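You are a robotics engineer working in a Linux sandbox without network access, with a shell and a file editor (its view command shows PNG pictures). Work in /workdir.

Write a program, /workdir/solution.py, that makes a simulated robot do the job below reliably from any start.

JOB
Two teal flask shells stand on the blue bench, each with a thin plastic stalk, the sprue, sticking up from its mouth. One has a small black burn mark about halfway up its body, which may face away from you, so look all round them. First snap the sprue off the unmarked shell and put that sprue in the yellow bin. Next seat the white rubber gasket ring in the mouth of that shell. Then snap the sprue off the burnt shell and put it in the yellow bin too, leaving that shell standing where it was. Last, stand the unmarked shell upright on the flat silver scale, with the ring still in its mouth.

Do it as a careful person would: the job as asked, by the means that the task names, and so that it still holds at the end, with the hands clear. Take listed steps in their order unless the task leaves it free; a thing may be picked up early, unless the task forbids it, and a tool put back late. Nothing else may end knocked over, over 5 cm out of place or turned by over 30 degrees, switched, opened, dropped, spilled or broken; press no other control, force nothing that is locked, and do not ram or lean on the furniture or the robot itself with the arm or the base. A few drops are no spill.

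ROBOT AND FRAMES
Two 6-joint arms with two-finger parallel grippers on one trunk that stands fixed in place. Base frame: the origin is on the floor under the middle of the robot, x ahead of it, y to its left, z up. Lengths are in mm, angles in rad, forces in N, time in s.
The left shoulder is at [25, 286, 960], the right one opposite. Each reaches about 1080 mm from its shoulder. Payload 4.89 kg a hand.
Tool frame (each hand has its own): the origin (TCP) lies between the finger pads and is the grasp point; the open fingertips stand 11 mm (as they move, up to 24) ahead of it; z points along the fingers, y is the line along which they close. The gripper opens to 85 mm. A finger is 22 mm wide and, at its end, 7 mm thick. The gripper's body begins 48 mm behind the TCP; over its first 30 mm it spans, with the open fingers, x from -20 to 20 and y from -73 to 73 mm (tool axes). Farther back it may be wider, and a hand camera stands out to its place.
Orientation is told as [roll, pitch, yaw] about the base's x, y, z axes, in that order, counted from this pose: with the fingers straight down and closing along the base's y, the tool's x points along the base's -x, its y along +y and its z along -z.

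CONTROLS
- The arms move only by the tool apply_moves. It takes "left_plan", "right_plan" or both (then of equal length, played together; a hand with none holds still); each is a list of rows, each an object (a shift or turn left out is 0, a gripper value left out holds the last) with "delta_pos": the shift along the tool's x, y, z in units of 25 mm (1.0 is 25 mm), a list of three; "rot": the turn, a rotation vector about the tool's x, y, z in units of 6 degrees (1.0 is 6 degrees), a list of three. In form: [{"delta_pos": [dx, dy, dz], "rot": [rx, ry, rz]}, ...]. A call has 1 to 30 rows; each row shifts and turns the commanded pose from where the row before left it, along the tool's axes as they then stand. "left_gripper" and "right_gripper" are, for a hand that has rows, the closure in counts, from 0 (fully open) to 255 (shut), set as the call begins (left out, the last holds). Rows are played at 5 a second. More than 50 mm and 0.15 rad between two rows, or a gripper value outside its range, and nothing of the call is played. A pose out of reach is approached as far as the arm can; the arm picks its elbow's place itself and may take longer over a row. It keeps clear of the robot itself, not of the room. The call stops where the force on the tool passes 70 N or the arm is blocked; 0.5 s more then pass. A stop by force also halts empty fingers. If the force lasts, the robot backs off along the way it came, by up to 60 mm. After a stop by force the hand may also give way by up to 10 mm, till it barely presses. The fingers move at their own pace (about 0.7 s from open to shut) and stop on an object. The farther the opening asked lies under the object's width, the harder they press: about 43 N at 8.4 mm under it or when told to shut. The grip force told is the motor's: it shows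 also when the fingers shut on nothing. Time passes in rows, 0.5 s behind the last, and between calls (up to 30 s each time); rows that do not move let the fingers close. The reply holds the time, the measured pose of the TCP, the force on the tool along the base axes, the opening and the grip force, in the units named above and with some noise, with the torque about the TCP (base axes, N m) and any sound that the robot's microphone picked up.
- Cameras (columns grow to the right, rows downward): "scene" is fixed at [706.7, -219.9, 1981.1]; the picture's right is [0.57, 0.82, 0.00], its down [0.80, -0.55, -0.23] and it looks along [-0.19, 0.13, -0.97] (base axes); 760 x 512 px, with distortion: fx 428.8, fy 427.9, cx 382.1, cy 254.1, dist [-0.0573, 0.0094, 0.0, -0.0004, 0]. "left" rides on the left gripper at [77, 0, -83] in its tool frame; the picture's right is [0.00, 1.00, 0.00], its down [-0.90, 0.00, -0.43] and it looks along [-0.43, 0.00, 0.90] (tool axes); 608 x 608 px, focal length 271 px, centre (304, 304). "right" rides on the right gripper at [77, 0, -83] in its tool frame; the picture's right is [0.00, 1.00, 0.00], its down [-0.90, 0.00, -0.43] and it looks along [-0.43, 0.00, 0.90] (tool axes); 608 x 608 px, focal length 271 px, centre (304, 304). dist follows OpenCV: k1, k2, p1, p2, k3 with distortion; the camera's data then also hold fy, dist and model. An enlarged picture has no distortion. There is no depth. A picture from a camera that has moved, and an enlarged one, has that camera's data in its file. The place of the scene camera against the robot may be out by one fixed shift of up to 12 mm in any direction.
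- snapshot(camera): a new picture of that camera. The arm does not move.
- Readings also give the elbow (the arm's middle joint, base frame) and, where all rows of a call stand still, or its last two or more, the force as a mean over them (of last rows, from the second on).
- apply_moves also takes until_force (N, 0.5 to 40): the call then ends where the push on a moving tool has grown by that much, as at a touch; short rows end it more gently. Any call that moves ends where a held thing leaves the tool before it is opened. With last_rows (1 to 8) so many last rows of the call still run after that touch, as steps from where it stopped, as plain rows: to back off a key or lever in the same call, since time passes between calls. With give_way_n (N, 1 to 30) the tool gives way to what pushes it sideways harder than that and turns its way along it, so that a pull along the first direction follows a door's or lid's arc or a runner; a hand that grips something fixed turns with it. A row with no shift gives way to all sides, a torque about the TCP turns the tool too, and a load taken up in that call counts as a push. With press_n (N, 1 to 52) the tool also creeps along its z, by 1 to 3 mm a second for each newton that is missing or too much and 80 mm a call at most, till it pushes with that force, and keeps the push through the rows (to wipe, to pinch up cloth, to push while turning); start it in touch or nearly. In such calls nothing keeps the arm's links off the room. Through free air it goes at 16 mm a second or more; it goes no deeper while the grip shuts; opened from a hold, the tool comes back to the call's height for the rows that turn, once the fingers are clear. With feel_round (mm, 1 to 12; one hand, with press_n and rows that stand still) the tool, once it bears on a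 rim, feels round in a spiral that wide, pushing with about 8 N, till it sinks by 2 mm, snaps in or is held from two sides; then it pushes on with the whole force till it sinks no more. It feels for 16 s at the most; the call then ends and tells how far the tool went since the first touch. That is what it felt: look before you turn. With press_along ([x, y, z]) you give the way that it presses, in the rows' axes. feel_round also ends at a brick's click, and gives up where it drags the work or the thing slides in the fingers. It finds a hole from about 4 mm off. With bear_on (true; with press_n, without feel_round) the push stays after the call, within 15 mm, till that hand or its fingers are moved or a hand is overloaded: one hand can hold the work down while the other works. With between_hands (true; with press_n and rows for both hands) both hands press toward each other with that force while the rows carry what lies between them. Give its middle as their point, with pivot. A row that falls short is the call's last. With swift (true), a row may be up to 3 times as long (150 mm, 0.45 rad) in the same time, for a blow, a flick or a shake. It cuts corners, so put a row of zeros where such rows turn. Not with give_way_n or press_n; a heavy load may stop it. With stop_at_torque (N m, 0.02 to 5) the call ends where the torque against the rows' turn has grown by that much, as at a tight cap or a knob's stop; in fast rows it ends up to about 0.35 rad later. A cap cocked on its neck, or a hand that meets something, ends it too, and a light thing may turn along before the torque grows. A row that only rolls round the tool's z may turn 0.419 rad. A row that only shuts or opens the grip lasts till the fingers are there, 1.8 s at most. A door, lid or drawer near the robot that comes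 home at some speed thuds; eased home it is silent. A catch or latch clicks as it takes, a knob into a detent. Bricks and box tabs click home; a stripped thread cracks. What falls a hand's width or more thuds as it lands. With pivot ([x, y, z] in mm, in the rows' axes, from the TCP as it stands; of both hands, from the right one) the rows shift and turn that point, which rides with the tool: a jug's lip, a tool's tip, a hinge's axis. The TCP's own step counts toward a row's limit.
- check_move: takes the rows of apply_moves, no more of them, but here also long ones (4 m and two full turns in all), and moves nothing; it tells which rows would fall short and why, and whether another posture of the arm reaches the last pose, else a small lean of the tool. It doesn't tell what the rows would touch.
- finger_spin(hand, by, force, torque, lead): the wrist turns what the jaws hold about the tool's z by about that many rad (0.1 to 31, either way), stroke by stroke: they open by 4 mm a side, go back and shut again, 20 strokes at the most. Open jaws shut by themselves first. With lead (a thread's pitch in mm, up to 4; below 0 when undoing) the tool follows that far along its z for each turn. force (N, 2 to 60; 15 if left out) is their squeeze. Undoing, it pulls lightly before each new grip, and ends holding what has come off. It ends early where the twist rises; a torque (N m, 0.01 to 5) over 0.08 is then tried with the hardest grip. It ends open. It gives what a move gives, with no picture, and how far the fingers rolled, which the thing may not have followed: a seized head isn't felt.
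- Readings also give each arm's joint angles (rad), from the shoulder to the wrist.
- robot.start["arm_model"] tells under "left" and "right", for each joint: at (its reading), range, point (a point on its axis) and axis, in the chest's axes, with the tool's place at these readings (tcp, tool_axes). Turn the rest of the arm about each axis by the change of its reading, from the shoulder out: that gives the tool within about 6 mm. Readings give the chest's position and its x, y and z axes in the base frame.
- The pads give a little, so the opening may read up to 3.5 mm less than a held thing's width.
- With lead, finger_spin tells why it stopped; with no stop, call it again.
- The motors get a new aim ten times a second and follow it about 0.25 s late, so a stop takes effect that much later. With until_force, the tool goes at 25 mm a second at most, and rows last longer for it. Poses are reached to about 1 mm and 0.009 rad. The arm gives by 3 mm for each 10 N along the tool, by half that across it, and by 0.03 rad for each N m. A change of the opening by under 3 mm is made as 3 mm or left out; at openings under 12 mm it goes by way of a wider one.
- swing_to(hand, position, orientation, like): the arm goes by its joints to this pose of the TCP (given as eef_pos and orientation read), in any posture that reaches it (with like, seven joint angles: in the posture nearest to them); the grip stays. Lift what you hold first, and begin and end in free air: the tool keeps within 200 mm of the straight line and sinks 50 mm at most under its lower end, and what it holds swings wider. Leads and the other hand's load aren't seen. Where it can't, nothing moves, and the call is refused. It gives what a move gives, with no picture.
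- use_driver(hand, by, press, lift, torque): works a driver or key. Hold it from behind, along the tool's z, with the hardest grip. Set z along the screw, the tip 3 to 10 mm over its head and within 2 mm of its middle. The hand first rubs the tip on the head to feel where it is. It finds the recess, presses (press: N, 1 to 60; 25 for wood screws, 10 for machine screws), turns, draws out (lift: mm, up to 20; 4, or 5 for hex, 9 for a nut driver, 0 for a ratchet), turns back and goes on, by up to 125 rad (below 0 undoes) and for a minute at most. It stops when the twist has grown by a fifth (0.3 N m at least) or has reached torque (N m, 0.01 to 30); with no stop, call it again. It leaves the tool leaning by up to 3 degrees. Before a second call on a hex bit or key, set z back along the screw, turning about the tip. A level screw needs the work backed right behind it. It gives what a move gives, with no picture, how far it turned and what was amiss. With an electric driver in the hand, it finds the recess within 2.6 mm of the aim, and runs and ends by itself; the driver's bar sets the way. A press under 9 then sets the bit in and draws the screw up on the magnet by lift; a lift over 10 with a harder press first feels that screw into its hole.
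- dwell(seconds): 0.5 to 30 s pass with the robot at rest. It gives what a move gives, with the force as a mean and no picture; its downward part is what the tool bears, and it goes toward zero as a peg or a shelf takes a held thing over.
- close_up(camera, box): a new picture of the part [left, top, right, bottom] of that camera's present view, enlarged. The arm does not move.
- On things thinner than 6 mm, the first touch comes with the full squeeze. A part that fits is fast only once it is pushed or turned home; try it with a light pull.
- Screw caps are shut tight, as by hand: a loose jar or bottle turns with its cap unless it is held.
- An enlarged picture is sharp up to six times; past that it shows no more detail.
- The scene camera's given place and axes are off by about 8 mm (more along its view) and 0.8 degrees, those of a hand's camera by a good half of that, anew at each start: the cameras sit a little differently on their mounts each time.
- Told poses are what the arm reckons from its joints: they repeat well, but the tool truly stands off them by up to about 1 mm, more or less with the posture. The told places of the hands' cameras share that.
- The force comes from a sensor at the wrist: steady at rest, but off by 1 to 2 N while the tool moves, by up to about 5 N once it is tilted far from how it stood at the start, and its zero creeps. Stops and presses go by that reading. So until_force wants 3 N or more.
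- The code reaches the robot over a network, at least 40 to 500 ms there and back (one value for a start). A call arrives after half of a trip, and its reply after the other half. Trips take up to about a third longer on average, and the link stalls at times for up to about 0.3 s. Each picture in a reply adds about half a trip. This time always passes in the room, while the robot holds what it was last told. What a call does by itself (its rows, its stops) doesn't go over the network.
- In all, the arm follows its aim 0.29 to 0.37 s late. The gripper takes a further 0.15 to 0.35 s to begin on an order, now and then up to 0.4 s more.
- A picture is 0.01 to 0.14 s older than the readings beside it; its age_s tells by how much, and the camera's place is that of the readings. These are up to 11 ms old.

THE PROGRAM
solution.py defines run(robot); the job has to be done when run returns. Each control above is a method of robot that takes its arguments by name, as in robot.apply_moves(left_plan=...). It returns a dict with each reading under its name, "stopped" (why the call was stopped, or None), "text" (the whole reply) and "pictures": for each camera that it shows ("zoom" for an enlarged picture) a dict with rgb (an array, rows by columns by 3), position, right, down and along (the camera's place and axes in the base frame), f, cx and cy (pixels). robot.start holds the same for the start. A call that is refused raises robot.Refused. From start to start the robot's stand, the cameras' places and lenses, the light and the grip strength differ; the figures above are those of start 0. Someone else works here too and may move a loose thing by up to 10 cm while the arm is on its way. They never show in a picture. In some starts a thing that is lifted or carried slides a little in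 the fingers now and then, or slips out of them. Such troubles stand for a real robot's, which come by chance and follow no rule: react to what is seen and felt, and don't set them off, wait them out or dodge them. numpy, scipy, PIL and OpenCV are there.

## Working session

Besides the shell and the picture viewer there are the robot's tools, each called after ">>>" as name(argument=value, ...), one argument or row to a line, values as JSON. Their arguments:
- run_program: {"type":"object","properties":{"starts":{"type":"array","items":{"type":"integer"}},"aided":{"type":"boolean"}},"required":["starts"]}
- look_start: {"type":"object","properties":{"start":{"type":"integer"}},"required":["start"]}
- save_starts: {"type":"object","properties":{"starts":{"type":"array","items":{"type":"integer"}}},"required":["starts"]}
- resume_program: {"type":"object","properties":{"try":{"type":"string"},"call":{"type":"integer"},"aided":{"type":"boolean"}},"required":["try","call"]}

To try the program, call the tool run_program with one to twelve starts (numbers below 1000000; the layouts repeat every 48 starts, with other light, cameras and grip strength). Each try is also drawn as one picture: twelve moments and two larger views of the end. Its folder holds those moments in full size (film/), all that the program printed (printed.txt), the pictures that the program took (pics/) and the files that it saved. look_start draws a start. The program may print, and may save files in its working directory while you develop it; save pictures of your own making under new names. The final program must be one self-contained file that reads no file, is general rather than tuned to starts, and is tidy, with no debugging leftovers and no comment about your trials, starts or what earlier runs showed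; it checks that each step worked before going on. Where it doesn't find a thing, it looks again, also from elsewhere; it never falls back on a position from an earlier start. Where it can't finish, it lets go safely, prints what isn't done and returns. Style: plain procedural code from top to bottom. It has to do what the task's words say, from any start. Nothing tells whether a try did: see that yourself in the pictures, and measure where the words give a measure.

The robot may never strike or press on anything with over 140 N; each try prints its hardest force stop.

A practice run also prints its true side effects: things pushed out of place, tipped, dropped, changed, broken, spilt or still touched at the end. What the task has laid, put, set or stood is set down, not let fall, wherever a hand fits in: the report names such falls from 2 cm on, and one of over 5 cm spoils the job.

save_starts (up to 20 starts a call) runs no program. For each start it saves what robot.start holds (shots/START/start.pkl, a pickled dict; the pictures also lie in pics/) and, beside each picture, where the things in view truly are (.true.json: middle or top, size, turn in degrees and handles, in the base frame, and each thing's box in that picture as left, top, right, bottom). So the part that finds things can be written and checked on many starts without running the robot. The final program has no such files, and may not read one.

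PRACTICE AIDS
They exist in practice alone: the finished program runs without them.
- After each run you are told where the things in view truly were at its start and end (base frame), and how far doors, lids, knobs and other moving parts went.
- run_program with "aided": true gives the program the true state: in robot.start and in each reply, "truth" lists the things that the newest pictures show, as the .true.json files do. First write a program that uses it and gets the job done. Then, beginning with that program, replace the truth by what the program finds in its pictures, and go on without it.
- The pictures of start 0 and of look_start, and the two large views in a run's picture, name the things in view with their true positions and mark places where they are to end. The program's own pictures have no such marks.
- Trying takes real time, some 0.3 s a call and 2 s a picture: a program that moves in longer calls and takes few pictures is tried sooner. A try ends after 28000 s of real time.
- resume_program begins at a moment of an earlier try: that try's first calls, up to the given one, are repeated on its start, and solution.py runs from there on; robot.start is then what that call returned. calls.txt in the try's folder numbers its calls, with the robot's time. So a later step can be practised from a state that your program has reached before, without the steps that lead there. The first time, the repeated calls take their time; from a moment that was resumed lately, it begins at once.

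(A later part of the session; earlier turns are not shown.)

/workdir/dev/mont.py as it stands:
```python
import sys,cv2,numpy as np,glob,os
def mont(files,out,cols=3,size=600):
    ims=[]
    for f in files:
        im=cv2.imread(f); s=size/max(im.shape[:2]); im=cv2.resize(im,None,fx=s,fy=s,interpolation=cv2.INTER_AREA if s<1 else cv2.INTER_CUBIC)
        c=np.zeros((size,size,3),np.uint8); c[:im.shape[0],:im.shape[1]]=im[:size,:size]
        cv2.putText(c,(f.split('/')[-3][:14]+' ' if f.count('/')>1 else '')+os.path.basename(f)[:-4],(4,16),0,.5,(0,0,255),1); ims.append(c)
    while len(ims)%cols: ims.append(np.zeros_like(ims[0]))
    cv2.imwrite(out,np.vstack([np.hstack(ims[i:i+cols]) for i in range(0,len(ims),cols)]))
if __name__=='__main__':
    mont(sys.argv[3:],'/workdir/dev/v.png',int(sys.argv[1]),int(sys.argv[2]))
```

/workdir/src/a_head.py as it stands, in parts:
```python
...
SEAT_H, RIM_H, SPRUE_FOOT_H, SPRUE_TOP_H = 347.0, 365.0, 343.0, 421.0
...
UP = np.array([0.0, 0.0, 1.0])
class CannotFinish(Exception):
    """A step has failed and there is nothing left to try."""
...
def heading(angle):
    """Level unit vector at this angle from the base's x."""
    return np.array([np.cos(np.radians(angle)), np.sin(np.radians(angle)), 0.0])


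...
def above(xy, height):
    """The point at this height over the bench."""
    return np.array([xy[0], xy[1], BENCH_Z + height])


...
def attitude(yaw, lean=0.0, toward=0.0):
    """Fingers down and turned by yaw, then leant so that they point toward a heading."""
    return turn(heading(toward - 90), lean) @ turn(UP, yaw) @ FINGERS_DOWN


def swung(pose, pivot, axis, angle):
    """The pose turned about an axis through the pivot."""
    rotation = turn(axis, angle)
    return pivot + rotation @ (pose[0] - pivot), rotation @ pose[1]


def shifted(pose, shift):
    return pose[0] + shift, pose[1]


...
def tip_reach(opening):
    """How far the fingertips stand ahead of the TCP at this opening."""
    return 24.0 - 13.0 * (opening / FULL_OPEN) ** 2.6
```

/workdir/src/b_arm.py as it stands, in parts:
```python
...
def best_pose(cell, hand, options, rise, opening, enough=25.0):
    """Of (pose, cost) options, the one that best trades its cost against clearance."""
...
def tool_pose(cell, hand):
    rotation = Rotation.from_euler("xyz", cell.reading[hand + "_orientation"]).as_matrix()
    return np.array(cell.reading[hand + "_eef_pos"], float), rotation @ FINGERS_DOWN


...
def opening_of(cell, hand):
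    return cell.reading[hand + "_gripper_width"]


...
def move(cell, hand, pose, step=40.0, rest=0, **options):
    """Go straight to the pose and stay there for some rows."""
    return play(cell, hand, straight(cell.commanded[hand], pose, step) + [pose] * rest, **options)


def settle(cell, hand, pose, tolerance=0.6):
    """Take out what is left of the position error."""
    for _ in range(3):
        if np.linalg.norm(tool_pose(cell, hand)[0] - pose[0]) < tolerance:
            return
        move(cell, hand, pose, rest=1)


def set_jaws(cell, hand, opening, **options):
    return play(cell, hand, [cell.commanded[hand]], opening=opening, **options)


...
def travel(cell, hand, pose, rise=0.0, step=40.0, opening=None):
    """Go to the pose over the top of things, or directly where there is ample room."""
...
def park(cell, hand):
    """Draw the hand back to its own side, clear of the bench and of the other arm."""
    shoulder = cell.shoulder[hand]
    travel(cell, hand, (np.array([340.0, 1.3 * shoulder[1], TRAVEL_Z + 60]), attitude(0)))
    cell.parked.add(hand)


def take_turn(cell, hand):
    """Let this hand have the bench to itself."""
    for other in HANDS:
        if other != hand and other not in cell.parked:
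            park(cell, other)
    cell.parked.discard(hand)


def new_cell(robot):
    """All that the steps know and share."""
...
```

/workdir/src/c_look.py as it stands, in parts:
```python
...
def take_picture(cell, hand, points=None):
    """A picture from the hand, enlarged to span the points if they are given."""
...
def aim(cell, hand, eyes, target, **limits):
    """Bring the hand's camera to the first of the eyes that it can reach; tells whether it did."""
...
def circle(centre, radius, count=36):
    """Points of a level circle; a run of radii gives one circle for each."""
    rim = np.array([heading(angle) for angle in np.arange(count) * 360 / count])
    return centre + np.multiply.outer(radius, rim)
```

```bash
cd /workdir && cat > dev/e13.py <<'E'
def note(cell,tag,cam='scene'):
    r=cell.robot.snapshot(camera=cam); out=[]
    k=0
    for t in r['truth']:
        n=t['name']
        if 'centre' not in t or not n.startswith(('untri','flask','sample','gasket r','bench scale','sprue')) or 'tare' in n: continue
        c=np.array(t['centre'])
        if n=='sprue': out.append(('sp',t['centre'])); continue
        if np.linalg.norm(c-cell.seen.get(n,c))>4: out.append((n[:8],t['centre'],t.get('yaw')))
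        cell.seen[n]=c
        if n.startswith(('untri','flask')): cell.sh[n[0]].xy=c[:2]-24*heading(t['yaw'])[:2]; cell.sh[n[0]].spout=t['yaw']+180
        if n.startswith('sample'): cell.bin.xy=c[:2]
        if n.startswith('gasket r'): cell.ring=c[:2]; cell.ringz=(c[2],t['top_z'])
        if n.startswith('bench'): cell.scale=c[:2]
    cell.log.append(f"{tag} t={cell.reading['t']} {out}")
    if [o for o in out if o[0]!='sp']: print(tag,[o for o in out if o[0]!='sp'])
def trim(cell,shell):
    h='left'
    take_turn(cell,'left')
    def plan():
        opts=[]
        for lean,toward in [(0,-90),(0,-45)]+list(itertools.product((20,35,45),(-75,-60,-45,-30))):
            R=attitude(toward+180,lean,toward); opts.append(((above(shell.xy,412)-14*R[:,2],R),lean*.2))
        return best_pose(cell,h,opts,60,30,enough=20)
    g=plan(); travel(cell,h,shifted(g,70*UP),opening=70); note(cell,'hover',h)
    cell.parked.discard('right')
    def hp(): return (above(shell.xy-118*heading(shell.spout)[:2],258),attitude(shell.spout,22,shell.spout))
    hold=hp(); travel(cell,'right',shifted(hold,-70*hold[1][:,2]),opening=55); note(cell,'prehold',h); take_picture(cell,h,circle(above(shell.xy,SEAT_H),55))
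    hold=hp(); move(cell,'right',shifted(hold,-70*hold[1][:,2])); move(cell,'right',hold,step=20); settle(cell,'right',hold); set_jaws(cell,'right',0)
    if abs(opening_of(cell,'right')-26)>2: print('handle w',opening_of(cell,'right'))
    g=(above(shell.xy,412)-14*g[1][:,2],g[1])
    move(cell,h,shifted(g,30*UP),opening=30); settle(cell,h,shifted(g,30*UP)); move(cell,h,g,step=15); set_jaws(cell,h,0)
    p=cell.commanded[h]; foot=above(shell.xy,SPRUE_FOOT_H); axis=np.cross(UP,g[1][:,1])
    for k in range(1,9):
        t,_=move(cell,h,shifted(swung(p,foot,axis,min(k,3)*.8),2*k*UP),rest=2,in_touch=True)
        if 'pop' in t: break
    else: raise CannotFinish('no pop')
    shell.has_sprue=False
    move(cell,h,shifted(g,45*UP),step=15)
    set_jaws(cell,'right',55); move(cell,'right',shifted(hold,-70*hold[1][:,2]),step=25); park(cell,'right'); note(cell,'snapped',h)
    tip=g[1].T@(foot-g[0])
    def plan():
        opts=[]
        for along,across,yaw,toward in itertools.product((-30,0,30),(-25,-10,10,25),(-15,15,165,195),(60,120,-60,-120)):
            R=attitude(yaw,22,toward); pos=above(cell.bin.xy+[across,along],4)-R@tip
            if abs(pos[0]-cell.bin.xy[0])<55: opts.append(((pos,R),abs(across)*.1+abs(along)*.03))
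        return best_pose(cell,h,opts,130,15)
    pose=plan(); st=travel(cell,h,shifted(pose,140*UP),step=30); note(cell,'overbin',h); pose=plan()
    if st or opening_of(cell,h)<4: print('SPRUE LOST',st,opening_of(cell,h))
    move(cell,h,shifted(pose,25*UP),step=25); settle(cell,h,shifted(pose,25*UP))
    move(cell,h,shifted(pose,-10*UP),step=3,until_force=3); print('pop',k,'bin dz',round(tool_pose(cell,h)[0][2]-pose[0][2],1))
    set_jaws(cell,h,22); move(cell,h,shifted(pose,140*UP),step=25); note(cell,'binned',h)
def ring(cell,A):
    h='left'
    aim(cell,h,[above(cell.ring,210)],above(cell.ring,0),yaws=[90]); note(cell,'ringlook',h); take_picture(cell,h,circle(above(cell.ring,0),70))
    g=(above(cell.ring,24),attitude(90))
    move(cell,h,shifted(g,30*UP),opening=22); settle(cell,h,shifted(g,30*UP)); note(cell,'ringnear',h); g=(above(cell.ring,24),attitude(90)); move(cell,h,shifted(g,30*UP))
    move(cell,h,g,step=10); settle(cell,h,g); set_jaws(cell,h,37)
    move(cell,h,shifted(g,40*UP),step=15); note(cell,'ringlift',h)
    m=(above(A.xy,347+25),attitude(90))
    st=travel(cell,h,shifted(m,35*UP),step=25); settle(cell,h,shifted(m,35*UP)); note(cell,'ringover',h); m=(above(A.xy,347+25),attitude(90)); settle(cell,h,shifted(m,35*UP))
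    if st: print('RING',st)
    move(cell,h,shifted(m,12*UP),step=8); move(cell,h,m,step=2,until_force=3); z=tool_pose(cell,h)[0][2]
    set_jaws(cell,h,24); W=44
    move(cell,h,(above(A.xy,395),attitude(90)),step=10)
    F=[]
    for yaw,depth in ((0,358),(90,355),(0,353),(45,353),(135,353),(90,353)):
        m=(above(A.xy,depth+tip_reach(W)),attitude(yaw)); top=(above(A.xy,392),attitude(yaw))
        move(cell,h,top,opening=W); settle(cell,h,top); f0=cell.reading['left_ft_force'][2]
        move(cell,h,m,step=4,rest=2,in_touch=True); F.append(round(cell.reading['left_ft_force'][2]-f0))
        move(cell,h,top,step=15)
    aim(cell,h,[above(A.xy,555)],above(A.xy,347),yaws=[90]); note(cell,'seated',h); take_picture(cell,h,circle(above(A.xy,SEAT_H),55)); print('ring',z,F,cell.ringz)
def carry(cell,A):
    h='right'; take_turn(cell,h)
    aim(cell,h,[above(cell.scale,420)],above(cell.scale,0)); note(cell,'scalelook',h); take_picture(cell,h,circle(above(cell.scale,0),190))
    def gp(): return (above(A.xy,353),attitude(A.spout-15+180,25,A.spout-15))
    g=gp(); travel(cell,h,shifted(g,60*UP),opening=85); note(cell,'precollar',h); take_picture(cell,h,circle(above(A.xy,SEAT_H),55)); g=gp(); settle(cell,h,shifted(g,60*UP))
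    move(cell,h,g,step=15); settle(cell,h,g); set_jaws(cell,h,0,in_touch=True); home=A.xy.copy()
    def at(xy,turned,height): 
        p=swung(g,above(home,0),UP,turned); return shifted(p,np.r_[xy-home,height])
    for tag,xy,a in (('lift',home,0),('out',home+[195,-20],-10),('lane',cell.scale+[-50,180],-30),('over',cell.scale,-45)):
        _,st=move(cell,h,at(xy,a,45),step=20)
        if st: print('CARRY',tag,st)
    note(cell,'overscale',h); settle(cell,h,at(cell.scale,-45,45))
    move(cell,h,at(cell.scale,-45,8),step=3,until_force=4); print('set dz',round(tool_pose(cell,h)[0][2]-g[0][2],1))
    set_jaws(cell,h,85); move(cell,h,at(cell.scale,-45,100),step=15); note(cell,'set',h); park(cell,h)
def run(robot):
    cell=new_cell(robot); st=robot.start
    A=SimpleNamespace(xy=None,spout=90,has_sprue=True); B=SimpleNamespace(xy=None,spout=90,has_sprue=True)
    cell.shells=[A,B]; cell.sh=dict(u=A,f=B); cell.bin=SimpleNamespace(xy=None,yaw=90); cell.seen={}; cell.log=[]
    note(cell,'start'); cell.ring=A.xy+[65,200]
    try:
        for h,S in (('left',A),('right',B)):
            for yaw in (-90,90):
                aim(cell,h,[above(S.xy,555)],above(S.xy,347),yaws=[yaw],leans=[0]); note(cell,'mouth',h); take_picture(cell,h,circle(above(S.xy,SEAT_H),55))
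            for a in (45,135,225,315):
                aim(cell,h,[above(S.xy,530)+r*heading(a) for r in (280,230,180)],above(S.xy,180)); take_picture(cell,h,np.array([circle(above(S.xy,z),90) for z in (60,290)]))
            if h=='left': aim(cell,h,[above(cell.bin.xy,560)],above(cell.bin.xy,0)); note(cell,'bin',h)
        trim(cell,A); ring(cell,A); trim(cell,B); carry(cell,A)
    finally:
        open('log.txt','w').write('\n'.join(cell.log))
E
cat src/a_head.py src/b_arm.py src/c_look.py dev/dbg.py dev/e13.py > solution.py
```

```text
(no output)
```

>>> run_program(
  starts=[1,2,3,4,6,7],
  aided=true,
)

```text
start 1: the program ran to its end; ended at 355 s after 172 calls; force stops 0; side effects: none; picture: runs/018_start1/film.png
truly, at the start (base frame, mm): untrimmed flask shell middle [585.0, 176.0, 903.0], turned -90.0 degrees; sprue middle [585.0, 200.0, 1102.0], turned -90.0 degrees; sample bin middle [580.0, -50.0, 782.0], turned 0.0 degrees; gasket ring middle [650.0, 400.0, 723.0]; shell top [585.0, 200.0, 1067.0], turned -90.0 degrees; flask shell with a black burn mark middle [585.0, -324.0, 903.0], turned -90.0 degrees; sprue middle [585.0, -300.0, 1102.0], turned -90.0 degrees; bench scale middle [840.0, -190.0, 729.0], turned -90.0 degrees
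truly, at the end (base frame, mm): untrimmed flask shell middle [831.0, -201.0, 921.0], turned -138.0 degrees; sprue middle [546.0, -70.0, 727.0], turned 173.0 degrees; sample bin middle [580.0, -50.0, 782.0], turned 0.0 degrees; gasket ring middle [848.0, -185.0, 1089.0]; shell top [848.0, -185.0, 1085.0], turned -138.0 degrees; flask shell with a black burn mark middle [585.0, -324.0, 903.0], turned -90.0 degrees; sprue middle [552.0, -41.0, 734.0], turned 105.0 degrees; bench scale middle [840.0, -190.0, 729.0], turned -90.0 degrees
truly, parts that move: power switch of the foil press turns from 0 (shut) to 90 (open) degrees: 90 at the start, 90 to 90 on the way, 90 at the end; air valve of the foil press turns from 90 (shut) to 0 (open) degrees: 0 at the start, 0 to 0 on the way, 0 at the end; stamp button of the foil press slides from 0 (shut) to 6 (open) mm: -0 at the start, -0 to -0 on the way, -0 at the end; dwell switch of the foil press turns from 0 (shut) to 90 (open) degrees: 0 at the start, 0 to 0 on the way, 0 at the end; stop button of the foil press slides from 0 (shut) to 6 (open) mm: -0 at the start, -0 to -0 on the way, -0 at the end; bench scale tare button slides from 0 (shut) to 2 (open) mm: -0 at the start, -0 to -0 on the way, -0 at the end; heat switch of the foil press turns from 0 (shut) to 90 (open) degrees: 90 at the start, 90 to 90 on the way, 90 at the end; heated die of the foil press slides from 0 (shut) to 56 (open) mm: -0 at the start, -0 to -0 on the way, -0 at the end
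pop 3 bin dz 2.6
ringlift [('gasket r', [649.0, 400.0, 760.0], None)]
ringover [('gasket r', [585.0, 201.0, 1105.0], None)]
seated [('gasket r', [585.0, 200.0, 1071.0], None)]
ring 1103.7 [1, 2, 6, 8, 6, 7] (np.float64(1071.0), 1075.0)
pop 4 bin dz 6.3
overscale [('untrimme', [825.0, -204.0, 945.0], -138.0), ('gasket r', [839.0, -190.0, 1113.0], None)]
set dz 21.9
set [('untrimme', [831.0, -201.0, 921.0], -138.0), ('gasket r', [848.0, -185.0, 1089.0], None)]

start 2: the program ran to its end; ended at 320 s after 164 calls; force stops 0; side effects: none; picture: runs/018_start2/film.png
truly, at the start (base frame, mm): untrimmed flask shell middle [635.0, 176.0, 903.0], turned -90.0 degrees; sprue middle [635.0, 200.0, 1102.0], turned -90.0 degrees; sample bin middle [630.0, -50.0, 782.0], turned 0.0 degrees; gasket ring middle [700.0, 400.0, 723.0]; shell top [635.0, 200.0, 1067.0], turned -90.0 degrees; flask shell with a black burn mark middle [635.0, -324.0, 903.0], turned -90.0 degrees; sprue middle [635.0, -300.0, 1102.0], turned -90.0 degrees; bench scale middle [890.0, -190.0, 729.0], turned -90.0 degrees
truly, at the end (base frame, mm): untrimmed flask shell middle [874.0, -206.0, 921.0], turned -135.0 degrees; sprue middle [604.0, -68.0, 727.0], turned -172.0 degrees; sample bin middle [630.0, -50.0, 782.0], turned 0.0 degrees; gasket ring middle [891.0, -189.0, 1089.0]; shell top [891.0, -189.0, 1085.0], turned -135.0 degrees; flask shell with a black burn mark middle [635.0, -324.0, 903.0], turned -90.0 degrees; sprue middle [609.0, -44.0, 733.0], turned 93.0 degrees; bench scale middle [890.0, -190.0, 729.0], turned -90.0 degrees
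truly, parts that move: power switch of the foil press turns from 0 (shut) to 90 (open) degrees: 90 at the start, 90 to 90 on the way, 90 at the end; air valve of the foil press turns from 90 (shut) to 0 (open) degrees: 0 at the start, 0 to 0 on the way, 0 at the end; bench scale tare button slides from 0 (shut) to 2 (open) mm: -0 at the start, -0 to -0 on the way, -0 at the end; stamp button of the foil press slides from 0 (shut) to 6 (open) mm: -0 at the start, -0 to -0 on the way, -0 at the end; dwell switch of the foil press turns from 0 (shut) to 90 (open) degrees: 0 at the start, 0 to 0 on the way, 0 at the end; stop button of the foil press slides from 0 (shut) to 6 (open) mm: -0 at the start, -0 to -0 on the way, -0 at the end; heat switch of the foil press turns from 0 (shut) to 90 (open) degrees: 90 at the start, 90 to 90 on the way, 90 at the end
pop 3 bin dz 6.6
ringlift [('gasket r', [700.0, 400.0, 764.0], None)]
ringover [('gasket r', [635.0, 200.0, 1107.0], None)]
seated [('gasket r', [635.0, 200.0, 1071.0], None)]
ring 1102.5 [3, 2, 7, 6, 6, 16] (np.float64(1071.0), 1074.0)
pop 4 bin dz 5.9
overscale [('untrimme', [873.0, -207.0, 947.0], -135.0), ('gasket r', [890.0, -191.0, 1115.0], None)]
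set dz 19.2
set [('untrimme', [874.0, -206.0, 921.0], -135.0), ('gasket r', [891.0, -189.0, 1089.0], None)]

start 3: the program ran to its end; ended at 302 s after 160 calls; force stops 0; side effects: none; picture: runs/018_start3/film.png
truly, at the start (base frame, mm): untrimmed flask shell middle [635.0, 226.0, 903.0], turned -90.0 degrees; sprue middle [635.0, 250.0, 1102.0], turned -90.0 degrees; sample bin middle [630.0, 0.0, 782.0], turned 0.0 degrees; gasket ring middle [700.0, 450.0, 723.0]; shell top [635.0, 250.0, 1067.0], turned -90.0 degrees; flask shell with a black burn mark middle [635.0, -274.0, 903.0], turned -90.0 degrees; sprue middle [635.0, -250.0, 1102.0], turned -90.0 degrees; bench scale middle [890.0, -140.0, 729.0], turned -90.0 degrees
truly, at the end (base frame, mm): untrimmed flask shell middle [875.0, -156.0, 921.0], turned -135.0 degrees; sprue middle [595.0, -23.0, 727.0], turned 170.0 degrees; sample bin middle [630.0, 0.0, 782.0], turned 0.0 degrees; gasket ring middle [892.0, -138.0, 1089.0]; shell top [892.0, -139.0, 1085.0], turned -135.0 degrees; flask shell with a black burn mark middle [635.0, -274.0, 903.0], turned -90.0 degrees; sprue middle [600.0, 9.0, 735.0], turned 118.0 degrees; bench scale middle [890.0, -140.0, 729.0], turned -90.0 degrees
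truly, parts that move: power switch of the foil press turns from 0 (shut) to 90 (open) degrees: 90 at the start, 90 to 90 on the way, 90 at the end; air valve of the foil press turns from 90 (shut) to 0 (open) degrees: 0 at the start, 0 to 0 on the way, 0 at the end; bench scale tare button slides from 0 (shut) to 2 (open) mm: -0 at the start, -0 to -0 on the way, -0 at the end; stamp button of the foil press slides from 0 (shut) to 6 (open) mm: -0 at the start, -0 to -0 on the way, -0 at the end; dwell switch of the foil press turns from 0 (shut) to 90 (open) degrees: 0 at the start, 0 to 0 on the way, 0 at the end; stop button of the foil press slides from 0 (shut) to 6 (open) mm: -0 at the start, -0 to -0 on the way, -0 at the end; heat switch of the foil press turns from 0 (shut) to 90 (open) degrees: 90 at the start, 90 to 90 on the way, 90 at the end
pop 3 bin dz 5.9
ringlift [('gasket r', [699.0, 450.0, 764.0], None)]
ringover [('gasket r', [636.0, 249.0, 1107.0], None)]
seated [('gasket r', [634.0, 249.0, 1071.0], None)]
ring 1102.9 [2, 9, 8, 11, 8, 8] (np.float64(1071.0), 1074.0)
pop 3 bin dz 6.1
overscale [('untrimme', [875.0, -157.0, 947.0], -135.0), ('gasket r', [891.0, -141.0, 1115.0], None)]
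set dz 19.1
set [('untrimme', [875.0, -156.0, 921.0], -135.0), ('gasket r', [892.0, -138.0, 1089.0], None)]

start 4: the program ran to its end; ended at 354 s after 170 calls; force stops 0; side effects: sprue was let fall 4 cm into its place; picture: runs/018_start4/film.png
truly, at the start (base frame, mm): untrimmed flask shell middle [635.0, 126.0, 903.0], turned -90.0 degrees; sprue middle [635.0, 150.0, 1102.0], turned -90.0 degrees; sample bin middle [630.0, -100.0, 782.0], turned 0.0 degrees; gasket ring middle [700.0, 350.0, 723.0]; shell top [635.0, 150.0, 1067.0], turned -90.0 degrees; flask shell with a black burn mark middle [635.0, -374.0, 903.0], turned -90.0 degrees; sprue middle [635.0, -350.0, 1102.0], turned -90.0 degrees; bench scale middle [890.0, -240.0, 729.0], turned -90.0 degrees
truly, at the end (base frame, mm): untrimmed flask shell middle [880.0, -252.0, 921.0], turned -137.0 degrees; sprue middle [597.0, -118.0, 727.0], turned 174.0 degrees; sample bin middle [630.0, -100.0, 782.0], turned 0.0 degrees; gasket ring middle [898.0, -236.0, 1090.0]; shell top [898.0, -235.0, 1085.0], turned -137.0 degrees; flask shell with a black burn mark middle [635.0, -374.0, 903.0], turned -90.0 degrees; sprue middle [602.0, -72.0, 727.0], turned 78.0 degrees; bench scale middle [890.0, -240.0, 729.0], turned -90.0 degrees
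truly, parts that move: power switch of the foil press turns from 0 (shut) to 90 (open) degrees: 90 at the start, 90 to 90 on the way, 90 at the end; air valve of the foil press turns from 90 (shut) to 0 (open) degrees: 0 at the start, 0 to 0 on the way, 0 at the end; bench scale tare button slides from 0 (shut) to 2 (open) mm: -0 at the start, -0 to -0 on the way, -0 at the end; stamp button of the foil press slides from 0 (shut) to 6 (open) mm: -0 at the start, -0 to -0 on the way, -0 at the end; dwell switch of the foil press turns from 0 (shut) to 90 (open) degrees: 0 at the start, 0 to 0 on the way, 0 at the end; stop button of the foil press slides from 0 (shut) to 6 (open) mm: -0 at the start, -0 to -0 on the way, -0 at the end; heat switch of the foil press turns from 0 (shut) to 90 (open) degrees: 90 at the start, 90 to 90 on the way, 90 at the end; heated die of the foil press slides from 0 (shut) to 56 (open) mm: -0 at the start, -0 to -0 on the way, -0 at the end
pop 3 bin dz 1.1
ringlift [('gasket r', [700.0, 350.0, 763.0], None)]
ringover [('gasket r', [635.0, 150.0, 1107.0], None)]
seated [('gasket r', [635.0, 150.0, 1072.0], None)]
ring 1102.5 [3, 4, 8, 7, 8, 6] (np.float64(1072.0), 1075.0)
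pop 3 bin dz 10.5
overscale [('untrimme', [877.0, -255.0, 946.0], -137.0), ('gasket r', [892.0, -240.0, 1115.0], None)]
set dz 21.5
set [('untrimme', [880.0, -252.0, 921.0], -137.0), ('gasket r', [898.0, -236.0, 1090.0], None)]

start 6: the program ran to its end; ended at 307 s after 161 calls; force stops 0; side effects: none; picture: runs/018_start6/film.png
truly, at the start (base frame, mm): untrimmed flask shell middle [585.0, 176.0, 903.0], turned -90.0 degrees; sprue middle [585.0, 200.0, 1102.0], turned -90.0 degrees; sample bin middle [580.0, -50.0, 782.0], turned 0.0 degrees; gasket ring middle [650.0, 400.0, 723.0]; shell top [585.0, 200.0, 1067.0], turned -90.0 degrees; flask shell with a black burn mark middle [585.0, -324.0, 903.0], turned -90.0 degrees; sprue middle [585.0, -300.0, 1102.0], turned -90.0 degrees; bench scale middle [840.0, -190.0, 729.0], turned -90.0 degrees
truly, at the end (base frame, mm): untrimmed flask shell middle [824.0, -206.0, 921.0], turned -135.0 degrees; sprue middle [551.0, -69.0, 727.0], turned -180.0 degrees; sample bin middle [580.0, -50.0, 782.0], turned 0.0 degrees; gasket ring middle [841.0, -189.0, 1089.0]; shell top [841.0, -189.0, 1085.0], turned -135.0 degrees; flask shell with a black burn mark middle [585.0, -324.0, 903.0], turned -90.0 degrees; sprue middle [550.0, -34.0, 735.0], turned 110.0 degrees; bench scale middle [840.0, -190.0, 729.0], turned -90.0 degrees
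truly, parts that move: power switch of the foil press turns from 0 (shut) to 90 (open) degrees: 90 at the start, 90 to 90 on the way, 90 at the end; air valve of the foil press turns from 90 (shut) to 0 (open) degrees: 0 at the start, 0 to 0 on the way, 0 at the end; stamp button of the foil press slides from 0 (shut) to 6 (open) mm: -0 at the start, -0 to -0 on the way, -0 at the end; dwell switch of the foil press turns from 0 (shut) to 90 (open) degrees: 0 at the start, 0 to 0 on the way, 0 at the end; stop button of the foil press slides from 0 (shut) to 6 (open) mm: -0 at the start, -0 to -0 on the way, -0 at the end; bench scale tare button slides from 0 (shut) to 2 (open) mm: -0 at the start, -0 to -0 on the way, -0 at the end; heat switch of the foil press turns from 0 (shut) to 90 (open) degrees: 90 at the start, 90 to 90 on the way, 90 at the end; heated die of the foil press slides from 0 (shut) to 56 (open) mm: -0 at the start, -0 to -0 on the way, -0 at the end
pop 3 bin dz 6.4
ringlift [('gasket r', [650.0, 400.0, 763.0], None)]
ringover [('gasket r', [585.0, 200.0, 1106.0], None)]
seated [('gasket r', [585.0, 200.0, 1071.0], None)]
ring 1102.6 [3, 5, 7, 7, 7, 7] (np.float64(1071.0), 1076.0)
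pop 4 bin dz 5.9
overscale [('untrimme', [824.0, -207.0, 947.0], -135.0), ('gasket r', [840.0, -190.0, 1116.0], None)]
set dz 18.4
set [('untrimme', [824.0, -206.0, 921.0], -135.0), ('gasket r', [841.0, -189.0, 1089.0], None)]

start 7: the program ran to its end; ended at 377 s after 173 calls; force stops 0; side effects: none; picture: runs/018_start7/film.png
truly, at the start (base frame, mm): untrimmed flask shell middle [635.0, 176.0, 903.0], turned -90.0 degrees; sprue middle [635.0, 200.0, 1102.0], turned -90.0 degrees; sample bin middle [630.0, -50.0, 782.0], turned 0.0 degrees; gasket ring middle [700.0, 400.0, 723.0]; shell top [635.0, 200.0, 1067.0], turned -90.0 degrees; flask shell with a black burn mark middle [635.0, -324.0, 903.0], turned -90.0 degrees; sprue middle [635.0, -300.0, 1102.0], turned -90.0 degrees; bench scale middle [890.0, -190.0, 729.0], turned -90.0 degrees
truly, at the end (base frame, mm): untrimmed flask shell middle [877.0, -199.0, 921.0], turned -140.0 degrees; sprue middle [607.0, -72.0, 727.0], turned -178.0 degrees; sample bin middle [630.0, -50.0, 782.0], turned 0.0 degrees; gasket ring middle [895.0, -184.0, 1089.0]; shell top [895.0, -184.0, 1085.0], turned -140.0 degrees; flask shell with a black burn mark middle [635.0, -324.0, 903.0], turned -90.0 degrees; sprue middle [620.0, -50.0, 732.0], turned 127.0 degrees; bench scale middle [890.0, -190.0, 729.0], turned -90.0 degrees
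truly, parts that move: power switch of the foil press turns from 0 (shut) to 90 (open) degrees: 90 at the start, 90 to 90 on the way, 90 at the end; air valve of the foil press turns from 90 (shut) to 0 (open) degrees: 0 at the start, 0 to 0 on the way, 0 at the end; bench scale tare button slides from 0 (shut) to 2 (open) mm: -0 at the start, -0 to -0 on the way, -0 at the end; stamp button of the foil press slides from 0 (shut) to 6 (open) mm: -0 at the start, -0 to -0 on the way, -0 at the end; dwell switch of the foil press turns from 0 (shut) to 90 (open) degrees: 0 at the start, 0 to 0 on the way, 0 at the end; stop button of the foil press slides from 0 (shut) to 6 (open) mm: -0 at the start, -0 to -0 on the way, -0 at the end; heat switch of the foil press turns from 0 (shut) to 90 (open) degrees: 90 at the start, 90 to 90 on the way, 90 at the end
pop 3 bin dz -4.0
ringlift [('gasket r', [700.0, 401.0, 763.0], None)]
ringover [('gasket r', [635.0, 201.0, 1105.0], None)]
seated [('gasket r', [636.0, 200.0, 1071.0], None)]
ring 1102.1 [2, 4, 6, 7, 8, 6] (np.float64(1071.0), 1076.0)
pop 3 bin dz 5.1
overscale [('untrimme', [873.0, -203.0, 944.0], -139.0), ('gasket r', [889.0, -190.0, 1113.0], None)]
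set dz 21.6
set [('untrimme', [877.0, -199.0, 921.0], -140.0), ('gasket r', [895.0, -184.0, 1089.0], None)]
```

```bash
cd /workdir; for n in 1 4 7; do echo == $n; grep -E "snapped|overbin|binned" runs/018_start$n/log.txt; done; ls runs/018_start4/pics/*.png | xargs -n1 basename | tr '\n' ' '
```

```text
== 1
snapped t=124.6 [('sp', [585.0, 200.0, 1146.0]), ('sp', [585.0, -300.0, 1102.0])]
overbin t=135.5 [('sp', [563.0, -35.0, 904.0]), ('sp', [585.0, -300.0, 1102.0])]
binned t=144.7 [('sp', [546.0, -69.0, 727.0]), ('sp', [585.0, -300.0, 1102.0])]
snapped t=270.0 [('sp', [546.0, -69.0, 727.0]), ('sp', [585.0, -301.0, 1145.0])]
overbin t=282.6 [('sp', [546.0, -69.0, 727.0]), ('sp', [573.0, -25.0, 899.0])]
binned t=295.4 [('sp', [546.0, -70.0, 727.0]), ('sp', [552.0, -41.0, 734.0])]
== 4
snapped t=119.8 [('sp', [635.0, 150.0, 1146.0]), ('sp', [635.0, -350.0, 1102.0])]
overbin t=130.5 [('sp', [614.0, -85.0, 906.0]), ('sp', [635.0, -350.0, 1102.0])]
binned t=140.0 [('sp', [597.0, -118.0, 727.0]), ('sp', [635.0, -350.0, 1102.0])]
snapped t=271.2 [('sp', [597.0, -118.0, 727.0]), ('sp', [635.0, -351.0, 1146.0])]
overbin t=284.0 [('sp', [597.0, -118.0, 727.0]), ('sp', [634.0, -72.0, 897.0])]
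binned t=294.0 [('sp', [597.0, -118.0, 727.0]), ('sp', [602.0, -72.0, 727.0])]
== 7
snapped t=134.1 [('sp', [635.0, 200.0, 1146.0]), ('sp', [635.0, -300.0, 1102.0])]
overbin t=145.3 [('sp', [614.0, -35.0, 904.0]), ('sp', [635.0, -300.0, 1102.0])]
binned t=155.8 [('sp', [608.0, -72.0, 727.0]), ('sp', [635.0, -300.0, 1102.0])]
snapped t=290.6 [('sp', [608.0, -72.0, 727.0]), ('sp', [635.0, -300.0, 1146.0])]
overbin t=303.6 [('sp', [608.0, -72.0, 727.0]), ('sp', [640.0, -26.0, 899.0])]
binned t=314.7 [('sp', [607.0, -72.0, 727.0]), ('sp', [620.0, -50.0, 732.0])]
000_left.png 000_right.png 000_scene.png 001_scene.png 005_left.png 006_zoom.png 010_left.png 011_zoom.png 014_zoom.png 016_zoom.png 019_zoom.png 021_zoom.png 024_left.png 028_right.png 029_zoom.png 033_right.png 034_zoom.png 037_zoom.png 039_zoom.png 042_zoom.png 044_zoom.png 048_left.png 051_left.png 052_zoom.png 070_left.png 074_left.png 080_left.png 084_left.png 085_zoom.png 088_left.png 094_left.png 099_left.png 138_left.png 139_zoom.png 142_left.png 144_left.png 145_zoom.png 163_left.png 167_left.png 173_left.png 178_right.png 179_zoom.png 181_right.png 182_zoom.png 196_right.png 201_right.png 
```

```bash
cd /workdir && cat > dev/pick.py <<'E'
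import glob,json,sys,numpy as np
def zooms(run): return sorted(glob.glob(run+'/pics/*_zoom.png'))
if __name__=='__main__':
    idx=[int(i) for i in sys.argv[1].split(',')]
    print(' '.join(zooms(r)[i] for r in sys.argv[2:] for i in idx))
E
python3 dev/mont.py 8 240 $(python3 dev/pick.py 2,3,4,5,8,9,10,11 runs/018_start*)
```

```text
(no output)
```

View /workdir/dev/v.png

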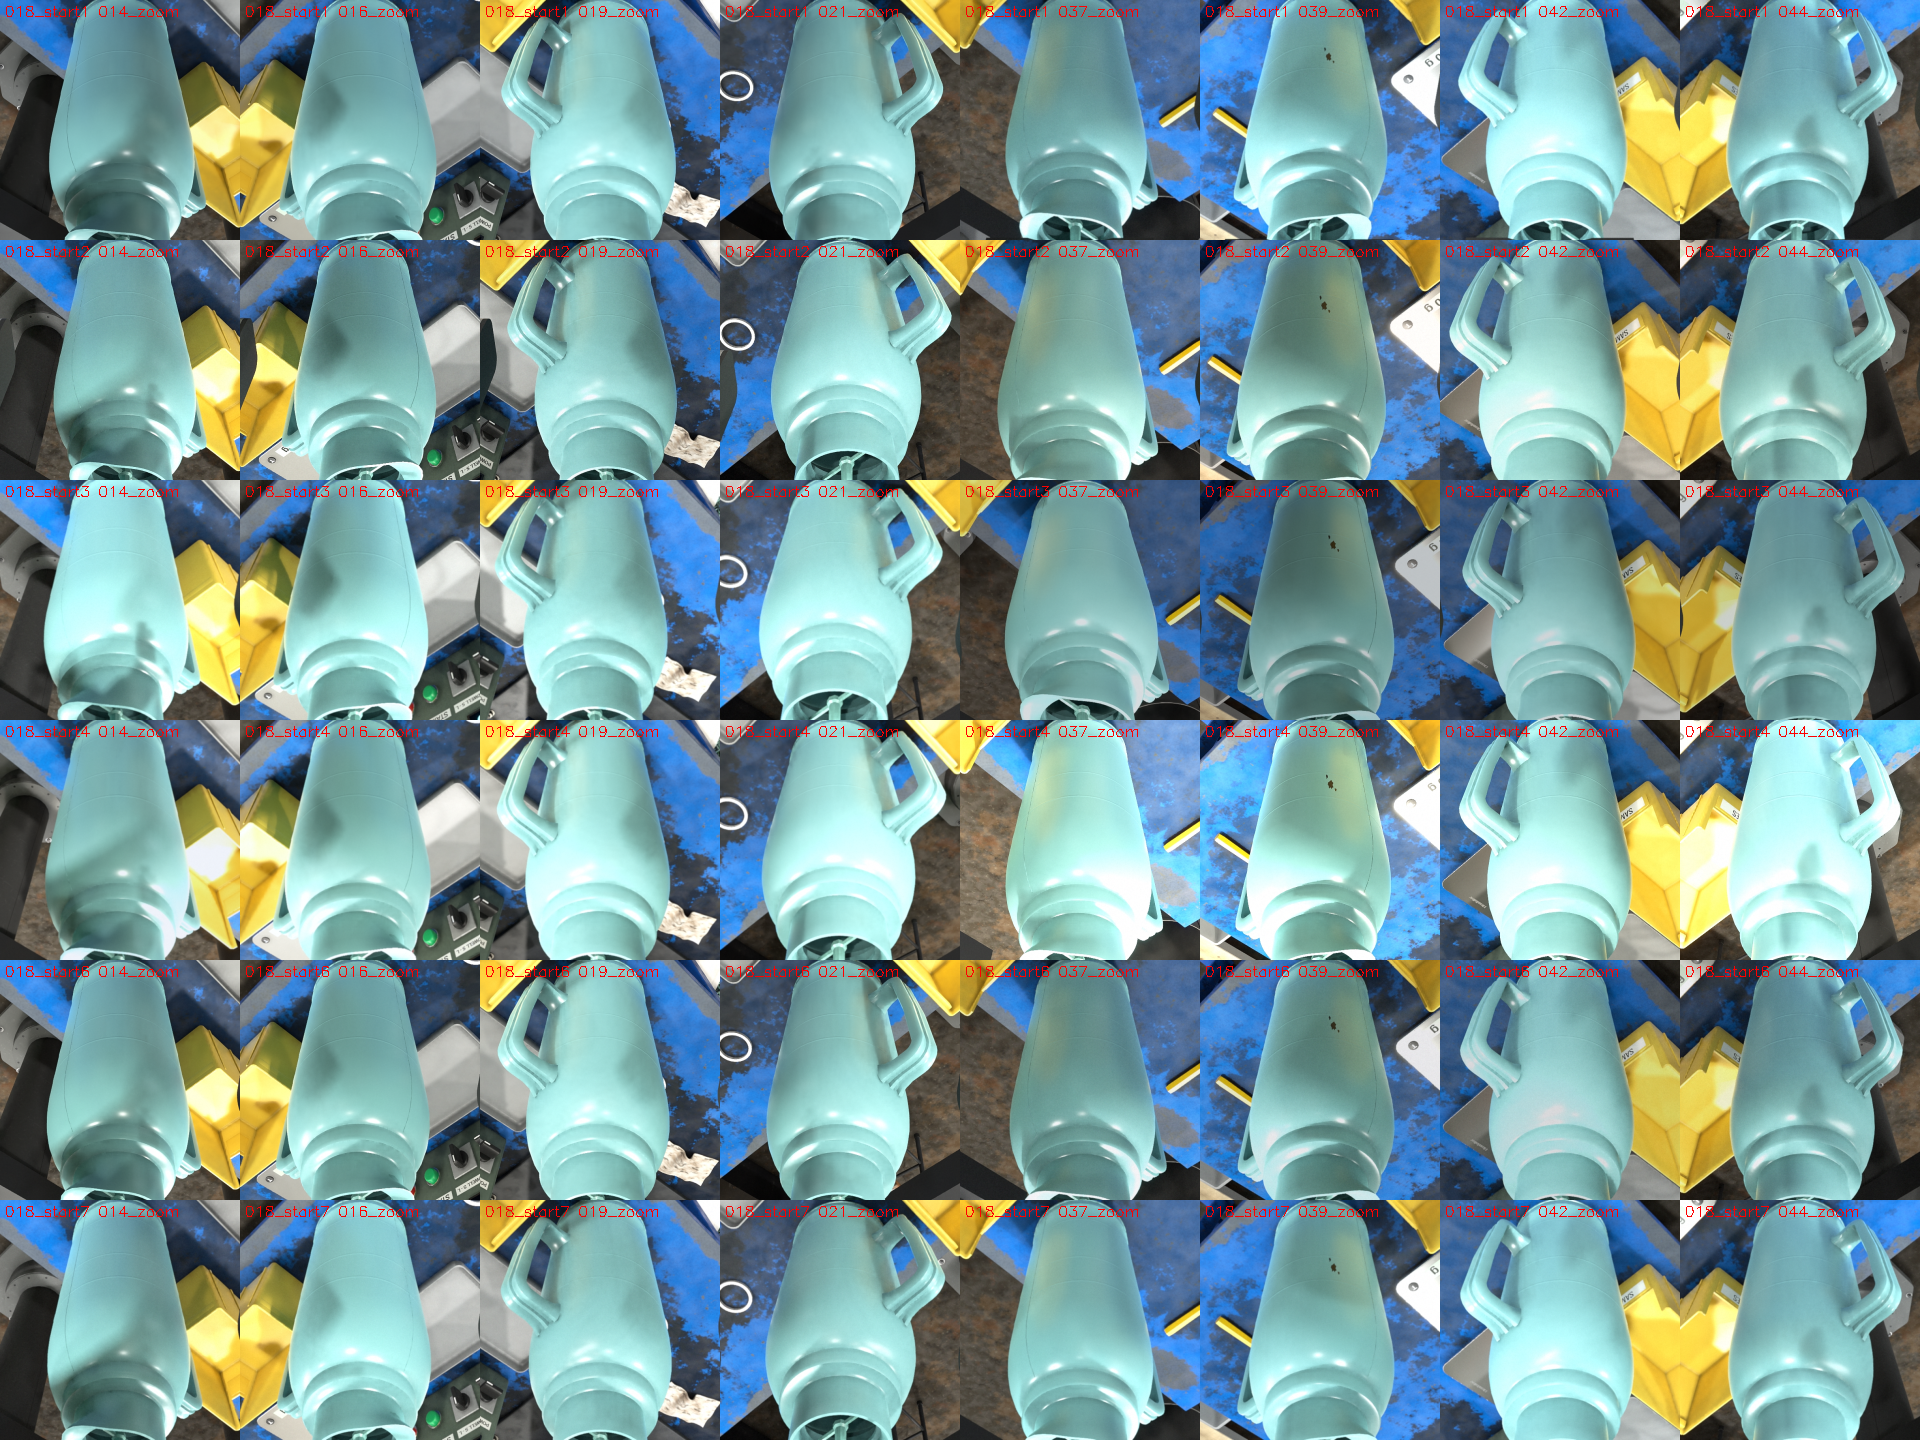

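```bash
cd /workdir && python3 dev/mont.py 8 240 $(python3 dev/pick.py 0,7,12,13,14,15,16,17 runs/018_start*)
```

```text
(no output)
```

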